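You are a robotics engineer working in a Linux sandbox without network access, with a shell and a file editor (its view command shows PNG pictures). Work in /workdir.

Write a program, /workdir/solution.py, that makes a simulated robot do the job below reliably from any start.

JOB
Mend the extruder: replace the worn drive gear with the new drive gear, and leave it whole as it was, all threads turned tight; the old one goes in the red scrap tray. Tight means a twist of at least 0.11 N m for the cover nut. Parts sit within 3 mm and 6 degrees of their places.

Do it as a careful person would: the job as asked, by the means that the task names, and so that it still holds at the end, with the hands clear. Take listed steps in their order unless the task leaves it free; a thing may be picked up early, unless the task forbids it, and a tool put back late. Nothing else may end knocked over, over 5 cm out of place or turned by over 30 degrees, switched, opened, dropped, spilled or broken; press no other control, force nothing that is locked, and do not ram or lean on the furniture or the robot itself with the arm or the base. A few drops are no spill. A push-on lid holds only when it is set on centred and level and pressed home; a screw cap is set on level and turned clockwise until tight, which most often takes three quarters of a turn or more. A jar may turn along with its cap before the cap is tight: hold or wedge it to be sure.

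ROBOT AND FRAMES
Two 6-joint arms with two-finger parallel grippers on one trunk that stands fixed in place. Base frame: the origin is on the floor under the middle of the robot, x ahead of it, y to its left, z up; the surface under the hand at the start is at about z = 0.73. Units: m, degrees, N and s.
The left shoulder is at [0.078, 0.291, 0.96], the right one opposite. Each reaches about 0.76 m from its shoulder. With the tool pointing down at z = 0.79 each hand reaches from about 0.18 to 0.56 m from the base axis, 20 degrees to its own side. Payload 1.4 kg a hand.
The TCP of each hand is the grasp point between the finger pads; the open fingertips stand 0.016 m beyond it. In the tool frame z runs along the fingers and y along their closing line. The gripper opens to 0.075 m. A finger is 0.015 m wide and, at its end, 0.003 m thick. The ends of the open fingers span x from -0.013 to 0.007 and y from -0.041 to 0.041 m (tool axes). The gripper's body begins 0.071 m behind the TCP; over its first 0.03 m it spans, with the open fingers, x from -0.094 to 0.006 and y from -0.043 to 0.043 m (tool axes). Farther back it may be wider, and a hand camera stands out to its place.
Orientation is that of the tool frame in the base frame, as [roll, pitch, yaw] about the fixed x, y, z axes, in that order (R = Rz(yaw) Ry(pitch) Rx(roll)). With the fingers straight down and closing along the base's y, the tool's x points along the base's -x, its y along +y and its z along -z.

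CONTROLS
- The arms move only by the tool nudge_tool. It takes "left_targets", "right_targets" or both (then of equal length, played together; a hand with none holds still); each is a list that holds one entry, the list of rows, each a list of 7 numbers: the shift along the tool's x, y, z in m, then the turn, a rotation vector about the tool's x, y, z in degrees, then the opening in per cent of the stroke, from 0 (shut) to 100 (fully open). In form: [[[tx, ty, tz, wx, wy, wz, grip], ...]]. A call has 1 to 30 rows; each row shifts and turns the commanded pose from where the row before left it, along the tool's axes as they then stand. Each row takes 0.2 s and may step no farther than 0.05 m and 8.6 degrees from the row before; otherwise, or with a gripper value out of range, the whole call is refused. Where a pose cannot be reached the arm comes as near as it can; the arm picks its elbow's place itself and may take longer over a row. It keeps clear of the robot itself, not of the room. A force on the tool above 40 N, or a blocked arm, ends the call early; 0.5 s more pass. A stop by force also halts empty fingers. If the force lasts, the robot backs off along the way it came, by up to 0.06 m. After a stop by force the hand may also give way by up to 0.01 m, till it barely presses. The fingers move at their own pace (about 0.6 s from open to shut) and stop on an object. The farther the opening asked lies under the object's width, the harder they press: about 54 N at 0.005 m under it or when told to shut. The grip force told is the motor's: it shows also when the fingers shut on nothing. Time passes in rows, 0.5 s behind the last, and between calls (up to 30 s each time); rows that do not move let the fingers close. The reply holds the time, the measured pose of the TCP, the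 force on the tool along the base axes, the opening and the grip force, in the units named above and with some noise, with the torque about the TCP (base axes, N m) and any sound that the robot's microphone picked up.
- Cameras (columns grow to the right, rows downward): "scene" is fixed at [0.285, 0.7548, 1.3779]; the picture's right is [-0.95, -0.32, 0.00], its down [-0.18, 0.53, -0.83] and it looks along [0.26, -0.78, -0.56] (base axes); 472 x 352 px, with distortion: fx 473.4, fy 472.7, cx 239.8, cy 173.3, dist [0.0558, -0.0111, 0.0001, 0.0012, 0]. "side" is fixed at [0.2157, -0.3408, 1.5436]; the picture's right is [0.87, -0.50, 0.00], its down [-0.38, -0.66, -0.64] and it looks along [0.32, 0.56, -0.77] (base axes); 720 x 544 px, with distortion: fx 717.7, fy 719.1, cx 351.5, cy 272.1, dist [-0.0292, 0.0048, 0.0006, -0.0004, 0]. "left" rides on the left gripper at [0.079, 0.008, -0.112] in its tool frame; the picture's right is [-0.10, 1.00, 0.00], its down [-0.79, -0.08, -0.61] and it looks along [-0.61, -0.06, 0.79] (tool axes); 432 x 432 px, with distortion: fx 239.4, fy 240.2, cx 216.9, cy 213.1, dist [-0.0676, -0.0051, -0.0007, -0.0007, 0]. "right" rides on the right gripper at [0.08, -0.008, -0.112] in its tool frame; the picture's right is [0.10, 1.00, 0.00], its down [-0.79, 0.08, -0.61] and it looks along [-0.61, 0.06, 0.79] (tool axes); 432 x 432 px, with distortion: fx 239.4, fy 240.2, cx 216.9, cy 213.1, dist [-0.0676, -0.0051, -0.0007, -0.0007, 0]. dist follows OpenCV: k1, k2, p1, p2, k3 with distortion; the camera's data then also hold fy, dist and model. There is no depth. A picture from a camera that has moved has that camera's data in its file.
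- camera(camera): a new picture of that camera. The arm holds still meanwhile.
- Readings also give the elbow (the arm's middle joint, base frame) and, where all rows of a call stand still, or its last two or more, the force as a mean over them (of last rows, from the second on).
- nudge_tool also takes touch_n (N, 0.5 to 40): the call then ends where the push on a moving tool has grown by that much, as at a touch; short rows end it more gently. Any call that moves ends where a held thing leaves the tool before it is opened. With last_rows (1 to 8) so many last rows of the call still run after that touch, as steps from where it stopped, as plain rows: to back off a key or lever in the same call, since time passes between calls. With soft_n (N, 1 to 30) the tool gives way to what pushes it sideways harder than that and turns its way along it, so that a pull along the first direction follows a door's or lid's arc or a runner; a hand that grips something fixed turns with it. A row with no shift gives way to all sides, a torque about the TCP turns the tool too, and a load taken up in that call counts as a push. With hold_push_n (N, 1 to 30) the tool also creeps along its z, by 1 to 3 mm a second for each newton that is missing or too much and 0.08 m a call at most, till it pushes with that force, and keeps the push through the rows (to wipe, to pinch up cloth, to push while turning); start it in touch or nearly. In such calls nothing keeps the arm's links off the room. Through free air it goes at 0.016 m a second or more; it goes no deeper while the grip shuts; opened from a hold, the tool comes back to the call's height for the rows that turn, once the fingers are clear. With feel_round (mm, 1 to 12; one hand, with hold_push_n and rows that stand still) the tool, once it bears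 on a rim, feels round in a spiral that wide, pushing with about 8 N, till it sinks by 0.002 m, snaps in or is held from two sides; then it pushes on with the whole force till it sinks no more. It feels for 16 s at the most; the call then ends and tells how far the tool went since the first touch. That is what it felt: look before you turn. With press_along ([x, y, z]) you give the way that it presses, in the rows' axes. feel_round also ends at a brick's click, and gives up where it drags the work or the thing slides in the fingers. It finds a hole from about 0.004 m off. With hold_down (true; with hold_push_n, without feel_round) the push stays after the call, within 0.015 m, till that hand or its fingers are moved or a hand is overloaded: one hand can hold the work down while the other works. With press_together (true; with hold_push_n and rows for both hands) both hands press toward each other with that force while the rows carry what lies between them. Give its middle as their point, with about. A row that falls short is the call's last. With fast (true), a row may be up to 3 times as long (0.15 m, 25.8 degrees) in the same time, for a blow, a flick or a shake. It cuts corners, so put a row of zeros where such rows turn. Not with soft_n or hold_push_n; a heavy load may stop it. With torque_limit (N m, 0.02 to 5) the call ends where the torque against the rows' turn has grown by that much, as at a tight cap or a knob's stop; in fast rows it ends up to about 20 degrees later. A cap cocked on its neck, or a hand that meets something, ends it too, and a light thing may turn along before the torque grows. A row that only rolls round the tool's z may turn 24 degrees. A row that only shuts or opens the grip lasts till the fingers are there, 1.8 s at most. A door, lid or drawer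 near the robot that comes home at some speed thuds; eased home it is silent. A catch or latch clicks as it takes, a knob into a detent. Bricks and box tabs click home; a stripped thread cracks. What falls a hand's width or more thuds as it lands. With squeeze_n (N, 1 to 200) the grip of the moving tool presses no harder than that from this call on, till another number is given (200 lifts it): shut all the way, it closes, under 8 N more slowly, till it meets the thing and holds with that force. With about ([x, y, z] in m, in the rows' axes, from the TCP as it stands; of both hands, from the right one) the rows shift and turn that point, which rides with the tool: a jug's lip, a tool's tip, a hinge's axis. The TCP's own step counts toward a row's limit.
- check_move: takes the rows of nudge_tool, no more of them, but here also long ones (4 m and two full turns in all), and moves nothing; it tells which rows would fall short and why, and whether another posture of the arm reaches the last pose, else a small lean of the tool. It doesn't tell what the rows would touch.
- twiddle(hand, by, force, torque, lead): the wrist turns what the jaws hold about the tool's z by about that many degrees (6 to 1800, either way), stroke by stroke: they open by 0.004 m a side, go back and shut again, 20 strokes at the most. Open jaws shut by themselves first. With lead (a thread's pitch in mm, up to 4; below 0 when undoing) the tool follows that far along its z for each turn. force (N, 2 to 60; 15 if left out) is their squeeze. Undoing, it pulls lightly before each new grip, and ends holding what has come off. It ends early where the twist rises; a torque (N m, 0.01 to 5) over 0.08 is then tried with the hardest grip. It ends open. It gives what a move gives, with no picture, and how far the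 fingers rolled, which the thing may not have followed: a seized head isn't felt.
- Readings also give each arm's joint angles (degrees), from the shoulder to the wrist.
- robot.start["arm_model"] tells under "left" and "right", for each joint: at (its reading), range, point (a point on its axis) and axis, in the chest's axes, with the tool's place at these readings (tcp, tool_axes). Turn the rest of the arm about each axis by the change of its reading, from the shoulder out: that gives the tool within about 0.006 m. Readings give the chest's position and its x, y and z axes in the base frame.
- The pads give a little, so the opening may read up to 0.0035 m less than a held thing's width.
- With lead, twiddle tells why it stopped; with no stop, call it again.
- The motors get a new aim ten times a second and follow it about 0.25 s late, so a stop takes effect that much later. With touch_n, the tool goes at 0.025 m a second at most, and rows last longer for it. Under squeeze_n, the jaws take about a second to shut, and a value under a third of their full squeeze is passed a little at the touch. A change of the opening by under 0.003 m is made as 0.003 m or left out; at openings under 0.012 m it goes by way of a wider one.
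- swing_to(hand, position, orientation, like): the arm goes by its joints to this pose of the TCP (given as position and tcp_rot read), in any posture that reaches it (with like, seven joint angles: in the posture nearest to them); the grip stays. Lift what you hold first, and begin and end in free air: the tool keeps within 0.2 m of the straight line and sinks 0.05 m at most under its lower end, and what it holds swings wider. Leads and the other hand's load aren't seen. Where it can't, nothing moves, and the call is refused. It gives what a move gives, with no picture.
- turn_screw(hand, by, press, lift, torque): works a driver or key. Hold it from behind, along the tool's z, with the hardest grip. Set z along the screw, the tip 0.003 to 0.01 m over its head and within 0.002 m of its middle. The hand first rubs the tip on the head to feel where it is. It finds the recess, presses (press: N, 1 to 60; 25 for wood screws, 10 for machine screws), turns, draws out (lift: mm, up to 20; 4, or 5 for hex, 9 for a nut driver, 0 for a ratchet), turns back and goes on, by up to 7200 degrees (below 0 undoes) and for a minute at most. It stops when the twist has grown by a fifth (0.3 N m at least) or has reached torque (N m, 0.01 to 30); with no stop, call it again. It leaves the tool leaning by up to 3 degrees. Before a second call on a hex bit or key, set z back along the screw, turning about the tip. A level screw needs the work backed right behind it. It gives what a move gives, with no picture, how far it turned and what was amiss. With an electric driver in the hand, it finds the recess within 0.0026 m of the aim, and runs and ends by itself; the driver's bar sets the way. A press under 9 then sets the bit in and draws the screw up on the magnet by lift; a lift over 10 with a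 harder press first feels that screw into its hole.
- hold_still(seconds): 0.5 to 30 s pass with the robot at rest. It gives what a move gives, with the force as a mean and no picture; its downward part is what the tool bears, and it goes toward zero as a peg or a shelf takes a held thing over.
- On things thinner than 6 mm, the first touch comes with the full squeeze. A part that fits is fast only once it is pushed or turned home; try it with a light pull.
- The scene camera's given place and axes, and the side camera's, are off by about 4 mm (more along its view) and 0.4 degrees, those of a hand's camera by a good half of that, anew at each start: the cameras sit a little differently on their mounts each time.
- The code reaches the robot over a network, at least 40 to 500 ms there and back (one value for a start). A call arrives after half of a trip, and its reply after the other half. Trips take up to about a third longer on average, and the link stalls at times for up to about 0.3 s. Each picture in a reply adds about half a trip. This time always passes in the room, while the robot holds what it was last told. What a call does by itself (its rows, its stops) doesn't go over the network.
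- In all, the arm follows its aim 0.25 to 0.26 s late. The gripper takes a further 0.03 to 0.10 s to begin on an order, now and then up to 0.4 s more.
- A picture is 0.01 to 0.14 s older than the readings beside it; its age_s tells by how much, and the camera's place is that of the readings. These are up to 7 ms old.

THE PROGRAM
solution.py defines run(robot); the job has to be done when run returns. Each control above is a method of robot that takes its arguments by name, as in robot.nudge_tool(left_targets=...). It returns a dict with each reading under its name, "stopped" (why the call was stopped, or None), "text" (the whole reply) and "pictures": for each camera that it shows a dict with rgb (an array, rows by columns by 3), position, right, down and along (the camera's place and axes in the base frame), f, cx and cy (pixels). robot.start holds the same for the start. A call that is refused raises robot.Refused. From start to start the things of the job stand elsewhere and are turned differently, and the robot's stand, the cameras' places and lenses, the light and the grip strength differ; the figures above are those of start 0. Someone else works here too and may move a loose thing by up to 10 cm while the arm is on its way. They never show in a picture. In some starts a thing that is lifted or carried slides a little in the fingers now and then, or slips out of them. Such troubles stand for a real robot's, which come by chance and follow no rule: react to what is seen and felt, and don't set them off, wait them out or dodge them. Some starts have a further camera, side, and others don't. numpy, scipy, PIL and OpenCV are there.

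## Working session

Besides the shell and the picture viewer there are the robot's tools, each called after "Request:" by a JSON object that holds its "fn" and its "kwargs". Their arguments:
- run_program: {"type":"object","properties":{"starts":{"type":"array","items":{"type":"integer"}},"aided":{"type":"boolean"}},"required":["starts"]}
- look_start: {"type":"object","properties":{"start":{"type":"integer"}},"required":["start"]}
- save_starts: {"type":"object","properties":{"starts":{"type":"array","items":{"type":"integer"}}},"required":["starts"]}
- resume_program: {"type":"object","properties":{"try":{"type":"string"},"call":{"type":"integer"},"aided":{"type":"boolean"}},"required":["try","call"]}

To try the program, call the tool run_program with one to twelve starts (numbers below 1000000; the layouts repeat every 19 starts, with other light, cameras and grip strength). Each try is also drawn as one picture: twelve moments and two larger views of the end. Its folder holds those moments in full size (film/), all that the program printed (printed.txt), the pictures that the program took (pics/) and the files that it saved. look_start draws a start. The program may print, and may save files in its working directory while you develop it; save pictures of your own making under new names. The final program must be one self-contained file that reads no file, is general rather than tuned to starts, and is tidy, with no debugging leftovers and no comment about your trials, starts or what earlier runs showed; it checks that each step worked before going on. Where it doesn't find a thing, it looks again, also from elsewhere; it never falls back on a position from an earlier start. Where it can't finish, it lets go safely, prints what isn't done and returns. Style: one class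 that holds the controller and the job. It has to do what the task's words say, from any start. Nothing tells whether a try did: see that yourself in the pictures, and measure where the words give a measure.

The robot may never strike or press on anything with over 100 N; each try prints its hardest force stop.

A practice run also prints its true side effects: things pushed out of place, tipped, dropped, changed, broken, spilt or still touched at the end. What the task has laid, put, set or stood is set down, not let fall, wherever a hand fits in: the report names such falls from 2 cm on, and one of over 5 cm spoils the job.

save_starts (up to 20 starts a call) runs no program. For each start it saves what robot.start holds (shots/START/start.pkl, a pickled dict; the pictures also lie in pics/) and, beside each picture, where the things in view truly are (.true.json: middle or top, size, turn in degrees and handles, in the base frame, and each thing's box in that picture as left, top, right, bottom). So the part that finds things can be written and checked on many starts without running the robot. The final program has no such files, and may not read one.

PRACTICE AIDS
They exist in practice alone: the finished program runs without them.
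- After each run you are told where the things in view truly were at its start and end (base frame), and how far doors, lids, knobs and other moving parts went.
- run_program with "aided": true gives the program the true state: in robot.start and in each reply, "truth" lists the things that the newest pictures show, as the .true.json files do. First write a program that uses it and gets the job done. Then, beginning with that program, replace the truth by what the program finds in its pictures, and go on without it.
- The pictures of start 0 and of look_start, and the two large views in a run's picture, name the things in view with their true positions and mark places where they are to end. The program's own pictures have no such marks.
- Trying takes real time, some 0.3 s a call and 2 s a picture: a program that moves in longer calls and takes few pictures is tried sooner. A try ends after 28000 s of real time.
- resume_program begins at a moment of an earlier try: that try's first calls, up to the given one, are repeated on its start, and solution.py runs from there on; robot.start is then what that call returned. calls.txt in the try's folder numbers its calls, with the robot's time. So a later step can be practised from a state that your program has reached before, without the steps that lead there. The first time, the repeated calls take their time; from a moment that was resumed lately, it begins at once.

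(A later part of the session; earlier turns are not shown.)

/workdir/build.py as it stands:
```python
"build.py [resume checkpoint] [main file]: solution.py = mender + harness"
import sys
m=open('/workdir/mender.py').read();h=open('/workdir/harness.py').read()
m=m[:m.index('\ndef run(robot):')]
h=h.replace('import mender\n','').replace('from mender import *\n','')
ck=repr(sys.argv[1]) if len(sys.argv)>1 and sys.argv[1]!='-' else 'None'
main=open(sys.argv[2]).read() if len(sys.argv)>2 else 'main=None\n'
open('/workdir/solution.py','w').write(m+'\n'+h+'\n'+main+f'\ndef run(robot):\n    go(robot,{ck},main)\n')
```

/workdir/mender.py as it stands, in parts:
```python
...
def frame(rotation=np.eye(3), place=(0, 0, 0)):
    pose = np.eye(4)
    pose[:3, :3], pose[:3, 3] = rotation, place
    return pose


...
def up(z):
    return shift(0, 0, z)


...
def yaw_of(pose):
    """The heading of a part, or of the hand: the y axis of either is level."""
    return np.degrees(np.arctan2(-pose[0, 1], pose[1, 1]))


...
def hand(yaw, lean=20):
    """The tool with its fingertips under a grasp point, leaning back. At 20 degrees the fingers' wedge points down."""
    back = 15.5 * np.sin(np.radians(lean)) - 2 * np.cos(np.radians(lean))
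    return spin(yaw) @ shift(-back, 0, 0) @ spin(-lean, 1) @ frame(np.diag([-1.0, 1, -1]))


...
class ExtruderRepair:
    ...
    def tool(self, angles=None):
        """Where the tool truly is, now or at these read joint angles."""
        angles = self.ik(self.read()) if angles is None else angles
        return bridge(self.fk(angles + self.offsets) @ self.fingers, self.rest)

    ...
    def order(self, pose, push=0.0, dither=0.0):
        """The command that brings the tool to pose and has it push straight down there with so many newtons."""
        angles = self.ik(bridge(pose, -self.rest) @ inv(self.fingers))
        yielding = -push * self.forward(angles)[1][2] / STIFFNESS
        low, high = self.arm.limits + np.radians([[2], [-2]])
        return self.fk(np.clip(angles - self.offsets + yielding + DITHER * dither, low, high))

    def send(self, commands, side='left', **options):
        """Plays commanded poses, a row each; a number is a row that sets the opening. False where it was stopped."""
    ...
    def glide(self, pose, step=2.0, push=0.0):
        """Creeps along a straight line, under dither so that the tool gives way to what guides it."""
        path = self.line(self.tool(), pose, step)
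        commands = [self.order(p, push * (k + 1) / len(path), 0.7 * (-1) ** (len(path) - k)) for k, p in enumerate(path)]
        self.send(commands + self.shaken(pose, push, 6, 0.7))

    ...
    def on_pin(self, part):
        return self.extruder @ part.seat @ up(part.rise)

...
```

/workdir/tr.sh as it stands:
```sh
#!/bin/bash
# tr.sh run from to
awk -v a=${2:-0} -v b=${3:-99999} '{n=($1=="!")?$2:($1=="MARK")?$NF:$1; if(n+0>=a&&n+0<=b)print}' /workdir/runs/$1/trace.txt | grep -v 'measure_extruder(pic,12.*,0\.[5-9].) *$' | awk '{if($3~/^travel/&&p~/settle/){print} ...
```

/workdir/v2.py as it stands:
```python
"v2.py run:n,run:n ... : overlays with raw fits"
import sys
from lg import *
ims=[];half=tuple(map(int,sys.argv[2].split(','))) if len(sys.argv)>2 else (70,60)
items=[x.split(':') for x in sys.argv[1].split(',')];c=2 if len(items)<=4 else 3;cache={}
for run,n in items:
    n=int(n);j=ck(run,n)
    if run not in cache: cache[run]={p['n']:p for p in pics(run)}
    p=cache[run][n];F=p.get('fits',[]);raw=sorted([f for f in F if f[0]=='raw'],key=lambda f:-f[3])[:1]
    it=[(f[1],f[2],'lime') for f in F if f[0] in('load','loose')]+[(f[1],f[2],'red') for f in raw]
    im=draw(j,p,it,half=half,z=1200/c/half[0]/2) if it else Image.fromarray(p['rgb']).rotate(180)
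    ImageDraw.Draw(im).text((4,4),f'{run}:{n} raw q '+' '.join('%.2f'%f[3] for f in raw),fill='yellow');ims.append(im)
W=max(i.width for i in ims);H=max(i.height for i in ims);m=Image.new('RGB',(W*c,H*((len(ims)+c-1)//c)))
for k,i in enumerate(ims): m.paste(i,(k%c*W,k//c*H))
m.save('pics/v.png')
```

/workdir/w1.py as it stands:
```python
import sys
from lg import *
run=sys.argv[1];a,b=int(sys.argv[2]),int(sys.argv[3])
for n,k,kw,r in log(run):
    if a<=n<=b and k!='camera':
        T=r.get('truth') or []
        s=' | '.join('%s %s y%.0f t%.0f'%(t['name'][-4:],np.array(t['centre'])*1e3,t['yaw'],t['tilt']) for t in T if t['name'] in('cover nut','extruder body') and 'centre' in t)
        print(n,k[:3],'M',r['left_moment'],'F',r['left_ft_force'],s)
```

```bash
cd /workdir && python3 w1.py 031_start13 252 312 | sed 's/| body.*//' | cut -c1-150
```

```text
253 nud M [0.05, -0.02, 0.02] F [2.8, -2.4, 2.0]  nut [526. 115. 815.] y47 t0 |  nut [526.  40. 822.] y179 t1 
255 nud M [-0.03, 0.01, 0.0] F [-0.2, 0.2, -0.5]  nut [526. 115. 815.] y47 t0 |  nut [525.  40. 826.] y179 t1 
257 nud M [0.0, 0.01, 0.0] F [-0.8, 0.0, 0.4]  nut [526. 115. 815.] y47 t0 |  nut [527.  44. 824.] y-111 t1 
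259 nud M [-0.01, -0.03, -0.01] F [-1.1, 0.8, -0.7]  nut [526. 115. 815.] y47 t0 |  nut [529.  44. 822.] y-112 t1 
260 nud M [0.05, 0.02, -0.02] F [2.5, -2.0, 1.9]  nut [526. 115. 815.] y47 t0 |  nut [530.  44. 822.] y-112 t1 
261 nud M [0.02, 0.01, -0.02] F [-0.7, 0.3, 1.9]  nut [526. 115. 815.] y47 t0 |  nut [529.  45. 822.] y-111 t1 
263 nud M [-0.02, -0.05, 0.02] F [-4.2, 2.2, 0.7]  nut [526. 115. 815.] y47 t0 |  nut [525.  42. 822.] y179 t1 
265 nud M [0.02, -0.02, 0.0] F [-0.4, 0.5, -0.1]  nut [526. 115. 815.] y47 t0 |  nut [525.  42. 828.] y179 t1 
267 nud M [-0.08, 0.11, -0.02] F [0.3, -0.2, -1.4]  nut [524. 115. 815.] y49 t0 |  nut [526.  45. 820.] y-168 t0 
269 nud M [-0.11, 0.06, -0.07] F [-1.1, 0.8, -1.9]  nut [524. 115. 816.] y49 t0 |  nut [526.  45. 820.] y-168 t0 
271 nud M [-0.07, 0.01, -0.06] F [-1.6, 0.4, -2.4]  nut [524. 115. 816.] y49 t0 |  nut [526.  45. 820.] y-168 t0 
273 nud M [-0.06, 0.0, -0.01] F [-2.5, 1.3, 0.8]  nut [524. 114. 816.] y49 t0 |  nut [526.  44. 820.] y-168 t0 
274 nud M [-0.04, 0.08, 0.0] F [1.7, -1.0, 0.6]  nut [524. 114. 816.] y49 t0 |  nut [526.  44. 820.] y-168 t0 
275 nud M [-0.04, 0.04, 0.01] F [-3.0, 2.0, 0.2]  nut [525. 115. 816.] y49 t0 |  nut [526.  45. 820.] y-168 t0 
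277 nud M [-0.05, -0.09, 0.05] F [-3.1, 1.9, 1.2]  nut [525. 114. 816.] y49 t1 |  nut [526.  44. 820.] y123 t1 
279 nud M [-0.01, 0.0, 0.0] F [-0.5, 0.7, -2.6]  nut [525. 115. 815.] y49 t0 |  nut [526.  45. 820.] y123 t0 
281 nud M [0.01, 0.07, -0.02] F [0.9, -0.3, 0.2]  nut [525. 115. 815.] y49 t0 |  nut [526.  45. 820.] y123 t0 
282 nud M [-0.06, -0.07, 0.05] F [-4.3, 1.6, 0.1]  nut [526. 115. 815.] y48 t0 |  nut [525.  45. 820.] y28 t0 
283 nud M [0.06, 0.0, 0.06] F [3.0, -2.7, 1.6]  nut [526. 115. 815.] y48 t0 |  nut [525.  45. 820.] y-66 t0 
284 nud M [-0.04, 0.17, 0.05] F [4.8, -2.6, 2.0]  nut [525. 114. 816.] y48 t0 |  nut [525.  44. 819.] y-159 t0 
285 nud M [0.06, 0.04, 0.05] F [3.9, -2.7, 2.5]  nut [526. 115. 815.] y48 t0 |  nut [526.  45. 819.] y111 t0 
286 nud M [0.0, -0.01, 0.0] F [0.9, -0.3, -0.2]  nut [525. 115. 815.] y48 t0 |  nut [525.  45. 819.] y90 t0 
287 nud M [0.03, 0.02, -0.02] F [-0.1, -1.0, 1.5]  nut [525. 115. 815.] y48 t0 |  nut [525.  45. 819.] y90 t0 
289 nud M [-0.01, -0.05, -0.01] F [-0.5, 0.2, 0.1]  nut [525. 115. 815.] y48 t0 |  nut [525.  45. 819.] y90 t0 
290 nud M [-0.03, -0.03, -0.01] F [1.4, -0.6, 0.1]  nut [525. 115. 815.] y48 t0 |  nut [525.  45. 819.] y90 t0 
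292 nud M [0.04, 0.04, 0.0] F [0.2, -0.1, 0.1]  nut [525. 115. 815.] y48 t0 |  nut [525.  45. 819.] y90 t0 
294 nud M [0.01, 0.03, 0.01] F [0.5, -1.6, 0.4]  nut [525. 115. 815.] y48 t0 |  nut [525.  45. 819.] y90 t0 
296 nud M [0.02, 0.02, -0.02] F [-0.4, 0.3, 0.4]  nut [525. 115. 815.] y48 t0 |  nut [525.  45. 819.] y90 t0 
298 nud M [0.02, 0.0, -0.02] F [1.7, -0.2, -0.5]  nut [525. 115. 815.] y48 t0 |  nut [525.  45. 819.] y90 t0 
300 nud M [-0.01, -0.03, -0.01] F [-4.3, 1.8, -0.2]  nut [525. 115. 815.] y48 t0 |  nut [525.  45. 819.] y90 t0 
302 nud M [-0.07, 0.08, 0.0] F [2.7, -2.4, 1.4]  nut [525. 114. 816.] y48 t0 |  nut [525.  44. 819.] y90 t0 
305 nud M [0.04, 0.0, 0.03] F [3.8, -2.7, 2.4]  nut [526. 114. 815.] y48 t0 |  nut [526.  44. 819.] y-5 t0 
306 nud M [0.0, -0.11, 0.02] F [-6.3, 2.5, 0.0]  nut [526. 115. 815.] y47 t0 |  nut [525.  45. 819.] y-99 t0 
307 nud M [0.06, 0.02, 0.04] F [-1.4, 0.0, -0.9]  nut [525. 115. 815.] y47 t0 |  nut [524.  45. 819.] y166 t0 
308 nud M [-0.06, -0.06, 0.04] F [-3.6, 1.9, 0.6]  nut [526. 115. 815.] y47 t0 |  nut [525.  45. 818.] y73 t0 
309 nud M [-0.01, -0.08, 0.03] F [-1.7, -0.1, 0.0]  nut [525. 115. 815.] y48 t0 |  nut [525.  45. 818.] y-23 t0 
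310 nud M [0.03, -0.04, 0.05] F [-2.4, 0.8, -0.7]  nut [525. 115. 815.] y48 t0 |  nut [525.  45. 818.] y-122 t0 
311 nud M [0.03, -0.12, 0.0] F [-6.4, 2.2, -0.6]  nut [525. 115. 815.] y48 t0 |  nut [525.  45. 818.] y142 t0 
312 nud M [0.1, -0.16, 0.07] F [-6.2, 2.2, -0.8]  nut [525. 115. 815.] y48 t0 |  nut [525.  45. 818.] y46 t0 
```

```bash
cd /workdir && cat > m2.py <<'E'
def main(j):
    j.last=j.robot.start;nut=j.nuts[1];nut.rise=4.5;j.rest=np.zeros(6);j.opening=16
    axis=frame(place=j.on_pin(nut)[:3,3])@up(nut.hold+3)
    j.aim['left']=j.order(axis@hand(-30))
    j.robot.camera(camera='left')
    def show(s): print('>>',s,j.last['left_moment'],j.last['left_ft_force'],[(t['centre'],t['yaw'],t['tilt']) for t in j.last['truth'] if t['name']=='cover nut'])
    def arc(a,b,z=0,**k):
        j.send([j.order(up(z)@axis@hand(y)) for y in np.linspace(a,b,int(abs(b-a)/8)+2)[1:]],**k);show(f'{a}->{b} z{z}')
    arc(-30,-50,torque_limit=.25);arc(yaw_of(j.tool()),-80,torque_limit=.25);arc(yaw_of(j.tool()),-40,torque_limit=.25);arc(yaw_of(j.tool()),-20,torque_limit=.25);arc(yaw_of(j.tool()),10,torque_limit=.25)
    y=yaw_of(j.tool())
    for z in (4,8,12,16):
        j.glide(up(z)@axis@hand(y));show(f'pull {z}')
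E
python3 build.py 031_start3/ck_59.pkl m2.py
```

```text
(no output)
```

Request:
{"fn": "resume_program", "kwargs": {"try": "031_start3", "call": 97, "aided": true}}

```text
start 3: the program ran to its end; ended at 310 s after 10 calls; force stops 0; side effects: ex nut1 is still touched; picture: runs/033_start3/film.png
truly, at the start (base frame, m): new drive gear middle [0.462, 0.046, 0.747], turned 175.0 degrees; extruder cover middle [0.525, 0.08, 0.804], turned -90.0 degrees; cover nut middle [0.525, 0.115, 0.815], turned -90.0 degrees; cover nut middle [0.525, 0.045, 0.815], turned -90.0 degrees; feed wheel middle [0.525, 0.08, 0.819], turned -90.0 degrees; red scrap tray top [0.559, -0.099, 0.743], turned 21.0 degrees; extruder body middle [0.525, 0.08, 0.78], turned -90.0 degrees; scrap tray middle [0.559, -0.099, 0.75], turned 21.0 degrees; printer repair board middle [0.535, 0.08, 0.741], turned -90.0 degrees
truly, at the end (base frame, m): new drive gear middle [0.462, 0.046, 0.747], turned 175.0 degrees; extruder cover middle [0.526, 0.08, 0.804], turned -90.0 degrees; cover nut middle [0.488, -0.024, 0.746], turned -19.0 degrees; cover nut middle [0.525, 0.045, 0.831], turned 156.0 degrees; feed wheel middle [0.562, 0.261, 0.745], turned -40.0 degrees; red scrap tray top [0.559, -0.099, 0.743], turned 21.0 degrees; extruder body middle [0.525, 0.08, 0.78], turned -90.0 degrees; printer repair board middle [0.535, 0.08, 0.741], turned -90.0 degrees; scrap tray middle [0.559, -0.099, 0.75], turned 21.0 degrees; extruder leaflet middle [0.783, 0.101, 0.863], turned -92.0 degrees; yellow bench cloth middle [0.606, -0.383, 0.749], its own corners [[0.542, -0.316, 0.739], [0.591, -0.387, 0.73], [0.579, -0.429, 0.742], [0.66, -0.312, 0.731]],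 25% lying open
cpu 0.812753134 clock 310.2
```

```bash
cd /workdir; grep -E ">>|!|Error|line" runs/033_start3/trace.txt | cut -c1-200
```

```text
>> -30->-50 z0 [-0.01, 0.01, 0.02] [1.2, -0.5, 0.9] [([0.488, -0.024, 0.746], -19.0, 0), ([0.526, 0.044, 0.82], 97.0, 0)]
>> -50.14969867537606->-80 z0 [-0.01, 0.03, 0.04] [-5.0, 4.1, 0.9] [([0.488, -0.024, 0.746], -19.0, 0), ([0.525, 0.044, 0.82], 67.0, 0)]
>> -80.27580114263985->-40 z0 [0.08, -0.11, -0.02] [-3.9, 3.1, 1.2] [([0.488, -0.024, 0.746], -19.0, 0), ([0.526, 0.045, 0.82], 106.0, 0)]
>> -40.89028530798777->-20 z0 [0.0, 0.01, -0.03] [2.0, -1.4, 2.0] [([0.488, -0.024, 0.746], -19.0, 0), ([0.526, 0.044, 0.82], 126.0, 0)]
>> -20.693747951174466->10 z0 [-0.04, -0.01, -0.02] [-0.8, 0.3, 1.2] [([0.488, -0.024, 0.746], -19.0, 0), ([0.526, 0.045, 0.82], 157.0, 0)]
>> pull 4 [-0.04, -0.02, 0.0] [-0.3, -0.5, 0.3] [([0.488, -0.024, 0.746], -19.0, 0), ([0.526, 0.045, 0.82], 156.0, 0)]
>> pull 8 [0.0, -0.01, -0.02] [0.9, -0.1, -0.3] [([0.488, -0.024, 0.746], -19.0, 0), ([0.525, 0.045, 0.821], 156.0, 1)]
>> pull 12 [-0.02, 0.01, 0.01] [0.1, 0.2, 0.1] [([0.488, -0.024, 0.746], -19.0, 0), ([0.523, 0.046, 0.823], 156.0, 1)]
>> pull 16 [0.02, 0.01, 0.0] [-1.3, 0.4, -0.9] [([0.488, -0.024, 0.746], -19.0, 0), ([0.525, 0.045, 0.831], 156.0, 1)]
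```

```bash
cd /workdir && python3 build.py; cat u6.py; W=170 ./tr.sh 031_start14 177 192 | grep -E "measure_loose" | cut -c1-150;  W=170 ./tr.sh 031_start17 265 280 | grep -E "measure_loose"| cut -c1-150
```

```text
from lg import *
import harness,time,mender
j=ck('026_start0',135);harness.upgrade(j)
P={p['n']:p for p in pics('029_start0')};P.update({1000+p['n']:p for p in pics('028_start0')});P.update({2000+p['n']:p for p in pics('026_start0')})
j.nuts[1].pose=shift(461,38,747);j.wheel.place='seat'
n1,n2=j.nuts
for ask in (0,0.8,1.1,1.5):
    mender.ASK=ask;out=[]
    for n,part,pose in ((170,n1,n1.pose),(170,n2,n2.pose),(172,n2,n2.pose),(174,n1,n1.pose),(176,n1,n1.pose),(180,n2,n2.pose),(184,n1,n1.pose),(158,n2,shift(371.5,112,734.3)),(162,n2,shift(371.5,112,734.3)),(137,j.wheel,j.wheel.pose),(2116,j.gear,shift(474,-37,746)),(2118,j.gear,shift(474,-37,746)),(1137,j.cover,j.cover.pose),(170,j.worn,shift(593,-2,750))):
        old=part.place;part.place='lost';out.append(j.match(P[n],part,pose,14,3)[1]);part.place=old
    neg=[j.match(P[186],n1,n1.pose,8,0.1)[1]]
    rng=np.random.default_rng(0)
    for n in (170,174,180,186,137,2098):
        k=0
        while k<12:
            pt=j.under(np.array([rng.uniform(300,680),rng.uniform(-150,350),0]));s=carry(inv(P[n]['eye']),pt)
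            if (np.abs(s[:2])<.8*s[2]).all() and s[2]<420 and min(np.linalg.norm(pt-q.pose[:3,3]) for q in j.nuts)>50:
                k+=1;neg.append(j.match(P[n],n1,shift(*pt),14,3)[1])
    print(ask,np.array(out),'neg',neg[0],np.sort(neg)[::-1][:10])
 179 474 measure_loose(pic,cover nut 1,24,0.10) -> True [474.5 151.7 750. ]<-52.7 75.5 -62.1 y5 t0> q0.61 TRUE [474. 154. 746.] y-35 t0 body [525. 80.
 181 478 measure_loose(pic,cover nut 1,8,0.10) -> False [474.5 151.7 750. ]<-52.7 75.5 -62.1 y5 t0> q0.00 TRUE [474. 154. 746.] y-35 t0 body [525. 80.
 183 483 measure_loose(pic,cover nut 1,26,3) -> True [474. 149.9 749.7]<-53.2 73.7 -62.4 y0 t0> q0.64 TRUE [474. 154. 746.] y-35 t0 body [525. 80. 780
 185 491 measure_loose(pic,cover nut 1,24,3) -> False [474. 149.9 749.7]<-53.2 73.7 -62.4 y0 t0> q0.49 TRUE [474. 154. 746.] y-35 t0 body [525. 80. 78
 187 496 measure_loose(pic,cover nut 1,26,3) -> True [473.6 149.9 750.4]<-53.6 73.7 -61.8 y0 t0> q0.64 TRUE [474. 154. 746.] y-35 t0 body [525. 80. 78
 189 503 measure_loose(pic,cover nut 1,24,3) -> True [472.5 152.4 752. ]<-54.7 76.2 -60.1 y0 t0> q0.65 TRUE [474. 154. 746.] y-35 t0 body [525. 80. 78
 191 507 measure_loose(pic,cover nut 1,8,3) -> False [472.5 152.4 752. ]<-54.7 76.2 -60.1 y0 t0> q0.36 TRUE [474. 154. 746.] y-35 t0 body [525. 80. 78
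 267 748 measure_loose(pic,feed wheel,24,0.10) -> True [486.3 -24.3 751.7]<-38.2 -106.3 -60.4 y46 t0> q0.89 TRUE [487. -24. 745.] y-43 t0 body [525. 8
 269 752 measure_loose(pic,feed wheel,8,0.10) -> False [486.3 -24.3 751.7]<-38.2 -106.3 -60.4 y46 t0> q0.07 TRUE [487. -24. 745.] y-43 t0 body [525. 8
 271 757 measure_loose(pic,feed wheel,26,3) -> True [487.4 -24. 751.1]<-37.2 -106.0 -61.0 y-1 t0> q0.89 TRUE [487. -24. 745.] y-43 t0 body [525. 80. 7
 273 765 measure_loose(pic,feed wheel,24,3) -> True [487. -24.9 750.9]<-37.5 -106.9 -61.1 y-1 t0> q0.91 TRUE [487. -24. 745.] y-43 t0 body [525. 80. 7
 275 769 measure_loose(pic,feed wheel,8,3) -> False [487. -24.9 750.9]<-37.5 -106.9 -61.1 y-1 t0> q0.00 TRUE [487. -24. 745.] y-43 t0 body [525. 80. 7
 277 774 measure_loose(pic,feed wheel,26,3) -> True [487.3 -24. 751.2]<-37.2 -105.9 -60.8 y-1 t0> q0.87 TRUE [487. -24. 745.] y-43 t0 body [525. 80. 7
 279 782 measure_loose(pic,feed wheel,24,3) -> True [487.4 -24.5 750.8]<-37.1 -106.5 -61.2 y-1 t0> q0.88 TRUE [487. -24. 745.] y-43 t0 body [525. 80. 
```

```bash
cd /workdir && python3 v2.py 031_start14:179,031_start14:181,031_start14:183,031_start17:267,031_start17:269,031_start17:271 60,50
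```

```text
(no output)
```

View /workdir/pics/v.png

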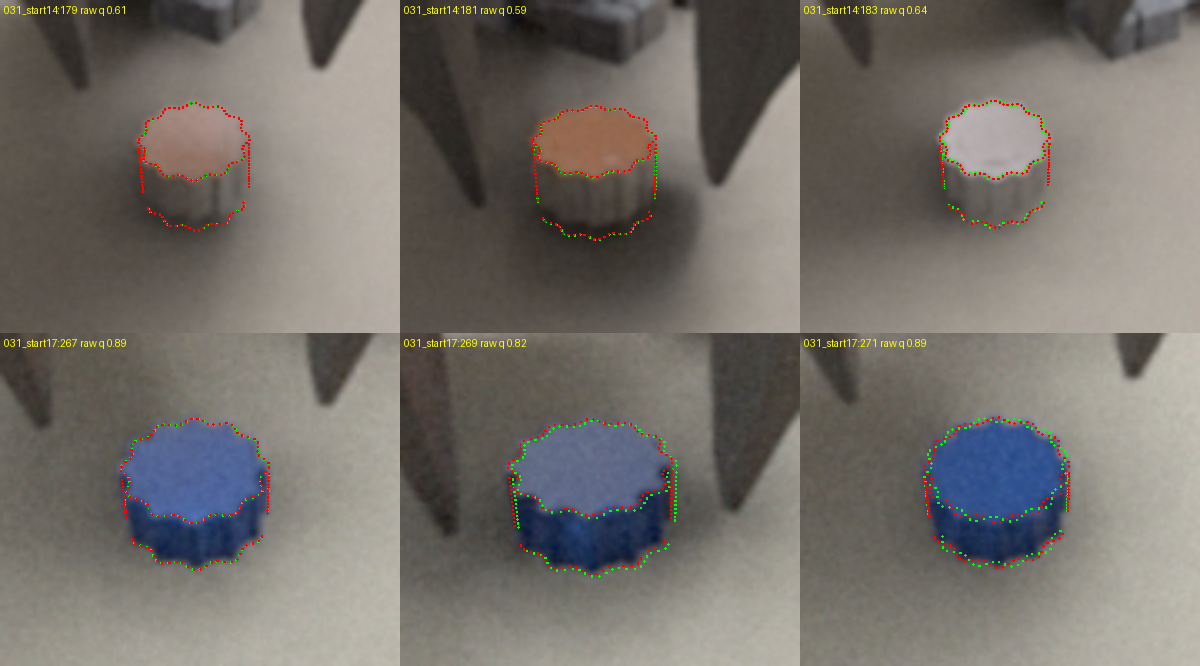

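```bash
cd /workdir && W=200 ./tr.sh 031_start3 198 226 | sed -f F.sed | grep -vE 'settle|travel|measure_extruder' | cut -c1-190; cat u12.py | head -40
```

```text
MARK put_on cover call 198
 198 528 put_on(cover)
 198 528 fetch(cover)
 198 528 pick_up(cover,[491.6 199. 757.4],[-12.9 167.1],(20,26,32,38))
 200 535 measure_loose(pic,cover,24,0.10) -> False [491.6 199. 743.6]<-38.5 119.9 -65.0 y77 t0> q0.27 TRUE [559. 184. 743.] y-16 t0 
 200 535 find(cover)
 200 535 inspect(cover,[491.6 199. 743.6])
 202 538 measure_loose(pic,cover,26,3) -> False [491.6 199. 743.6]<-38.5 119.9 -65.0 y77 t0> q0.31 TRUE [559. 184. 743.] y-16 t0 
 202 538 inspect(cover,[491.6 199. 743.6]) -> False 
 205 545 spot_coloured(pic,cover) -> ([559.3 188.5 743.6]) 
 205 545 inspect(cover,[559.3 188.5 743.6])
 207 550 measure_loose(pic,cover,26,3) -> True [561.1 184.5 745.5]<31.1 105.0 -63.1 y74 t3> q0.80 TRUE [559. 184. 743.] y-16 t0 
 207 550 inspect(cover,[559.3 188.5 743.6]) -> True 
 207 550 put_on(cover)
 207 550 fetch(cover)
 207 550 pick_up(cover,[561.3 184.5 759.3],[-15.5 164.5],(20,26,32,38))
 209 555 measure_loose(pic,cover,24,3) -> True [560.3 184. 745.7]<30.3 104.5 -62.9 y74 t3> q0.77 TRUE [559. 184. 743.] y-16 t0 
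 211 559 measure_loose(pic,cover,8,3) -> True [559.8 183.9 744.8]<29.8 104.4 -63.8 y73 t4> q0.72 TRUE [559. 184. 743.] y-16 t0 
 212 561 close_on(cover,<29.8 104.4 -63.8 y73 t4>) -> <26.8 106.3 -46.0 y-16 t23> w42.8 g41 
 213 561 measure_loose(pic,cover,6,3) -> True [558.6 183.5 745.2]<28.6 104.0 -63.4 y74 t3> q0.67 TRUE [559. 184. 743.] y-16 t0 
 213 561 offer(cover,-90,0)
 215 568 follow_load(pic,cover) -> held[ 4.8 -0.6 17.4] raw[ 8.4 0.6 16.1] q0.50
 215 568 sight(0.20) -> (pic,True) <0.5 4.0 60.9 y-90 t20> w42.8 g41  part<-0.2 2.5 43.0 y-1 t2> held[ 4.8 -0.6 17.4] q0.50  TRUE [525. 
 217 572 follow_load(pic,cover) -> held[ 5.6 -0.4 18.2] raw[ 5.6 -0.4 18.2] q0.63
 217 572 sight(0.20) -> (pic,True) <0.4 1.9 44.8 y-89 t21> w42.8 g41  part<0.4 0.7 25.8 y0 t2> held[ 5.6 -0.4 18.2] q0.63  TRUE [525. 73
 218 576 glide(<0.2 1.8 34.4 y-89 t22>,1.50,1.00) -> <0.7 2.6 39.2 y-89 t22> w42.8 g41  part<0.6 0.8 20.3 y0 t0> held[ 5.6 -0.4 18.2] q0.63
 218 576 drive_home(cover,-90)
 219 576 follow_load(pic,cover) -> held[ 5.6 -0.4 18.1] raw[ 5.6 -0.4 18.1] q0.64
 219 576 sight(1) -> (pic,True) <1.1 1.5 39.2 y-89 t22> w42.8 g41  part<0.9 -0.0 20.3 y-0 t1> held[ 5.6 -0.4 18.1] q0.64  TRUE [526. 73. 
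 219 576 rescale(cover,-1.26) -> size 21.82
 219 576 drive_home(cover,-90) -> False 
 219 576 offer(cover,-90,1)
 221 580 follow_load(pic,cover) -> held[ 6.2 -0.3 17. ] raw[ 6.1 -0.3 17. ] q0.61
 221 580 sight(0.20) -> (pic,True) <-0.8 0.9 42.7 y-90 t22> w42.8 g41  part<-1.0 0.2 24.6 y-0 t0> held[ 6.2 -0.3 17. ] q0.61  TRUE [524. 
 223 584 follow_load(pic,cover) -> held[ 6.2 -0.2 17.1] raw[ 6.1 -0.2 17.2] q0.64
 223 584 sight(0.20) -> (pic,True) <0.4 0.6 45.4 y-89 t22> w42.8 g41  part<0.3 -0.2 27.3 y1 t0> held[ 6.2 -0.2 17.1] q0.64  TRUE [525. 72
 224 587 glide(<0.2 0.8 37.6 y-89 t22>,2) -> <0.7 1.2 38.8 y-89 t22> w42.8 g41  part<0.5 0.4 20.7 y0 t0> held[ 6.2 -0.2 17.1] q0.64
 226 597 glide(<0.2 0.8 33.6 y-89 t22>,1.50,1.00) -> <1.4 0.6 38.5 y-89 t23> w42.8 g41  part<1.4 -0.3 20.3 y0 t1> held[ 6.2 -0.2 17.1] q0.64
 226 597 drive_home(cover,-90)
from lg import *
import sys
for run in ('031_start5','031_start9','031_start12','031_start10'):
  for p in pics(run):
    F=[f for f in p.get('fits',[]) if f[0]=='loose' and f[2][0][0]=='box']
    if not F: continue
    j=ck(run,p['n']);T,sh,q=F[0][1:]
    s=''
    for y in (-35,0,35):
        R=[(j.fit(p,T,[drum(0,y,7.99,8,r)],p['hand'],(1,1,.01,.01,.01,.01),None,(2,1.5,1.5),0.8),r) for r in (2.2,2.6,3,3.4,3.8)]
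        P,W=j.visible_edges(T,[drum(0,y,7.99,8,3)],p['hand'],0.8)
        (T2,q2),r=max(R,key=lambda x:x[0][1])
        P,W=j.visible_edges(T2,[drum(0,y,7.99,8,r)],p['hand'],0.8)
        if len(P)<5: continue
        px,nr,ins=j.edges_in_picture(p,T2,P,W);f,w=j.nearest_edges(p,px,nr,2)
        rays=j.rays(p,f)@T2[:3,:3];e=inv(T2)[:3,3];Q=e+rays*((8-e[2])/rays[:,2])[:,None]
        s+=f' y{y} off{(inv(T)@T2)[:2,3].round(1)} r{np.median(np.hypot(Q[:,0],Q[:,1]-y)[w>0]):.2f}'
    print(run,p['n'],'q%.2f size %.2f'%(q,sh[0][2][0]),s)
```

```bash
cd /workdir && python3 v2.py 031_start3:207,031_start3:209,031_start3:213,031_start3:217 120,90; python3 u12.py 2>&1 | tail -14
```

```text
031_start5 157 q0.83 size 22.03  y-35 off[-0.   0.3] r3.09 y0 off[-0.1  0.2] r3.69 y35 off[-0.2  0.6] r3.09
031_start5 159 q0.98 size 22.03  y-35 off[0.2 0. ] r3.06 y0 off[ 0.1 -0.2] r3.78 y35 off[-0.   0.1] r3.35
031_start5 161 q0.95 size 22.03  y-35 off[0.3 0.1] r3.06 y0 off[ 0.2 -0.1] r3.82 y35 off[0.  0.1] r3.31
031_start9 139 q1.00 size 22.06  y-35 off[0.1 0.1] r3.08 y0 off[-0.  -0.2] r3.73 y35 off[0.1 0. ] r3.31
031_start9 141 q1.00 size 22.06  y-35 off[0.1 0.1] r3.13 y0 off[-0.1 -0. ] r3.82 y35 off[0.1 0.1] r3.33
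031_start9 143 q0.99 size 22.06  y-35 off[0.4 0.1] r3.05 y0 off[ 0.1 -0.1] r3.81 y35 off[-0.   0.1] r3.34
031_start12 180 q1.00 size 22.05  y-35 off[0.  0.1] r3.11 y0 off[0.2 0.3] r3.47 y35 off[-0.   0.1] r3.29
031_start12 182 q0.99 size 22.05  y-35 off[ 0.2 -0. ] r3.10 y0 off[ 0.1 -0.3] r3.83 y35 off[-0.1  0. ] r3.30
031_start12 184 q0.74 size 22.05  y-35 off[0.1 0.1] r3.09 y0 off[ 0.1 -0.2] r3.79 y35 off[-0.  0.] r3.30
031_start10 149 q0.93 size 22.02  y-35 off[0.  0.2] r3.10 y0 off[0.1 0.4] r3.54 y35 off[0.2 0.1] r3.26
031_start10 151 q1.00 size 22.02  y-35 off[0.2 0. ] r3.12 y0 off[ 0.1 -0.2] r3.73 y35 off[-0.   0.4] r3.08
031_start10 153 q0.99 size 22.02  y-35 off[0.2 0. ] r3.09 y0 off[ 0.  -0.3] r3.81 y35 off[-0.  -0.1] r3.29
```

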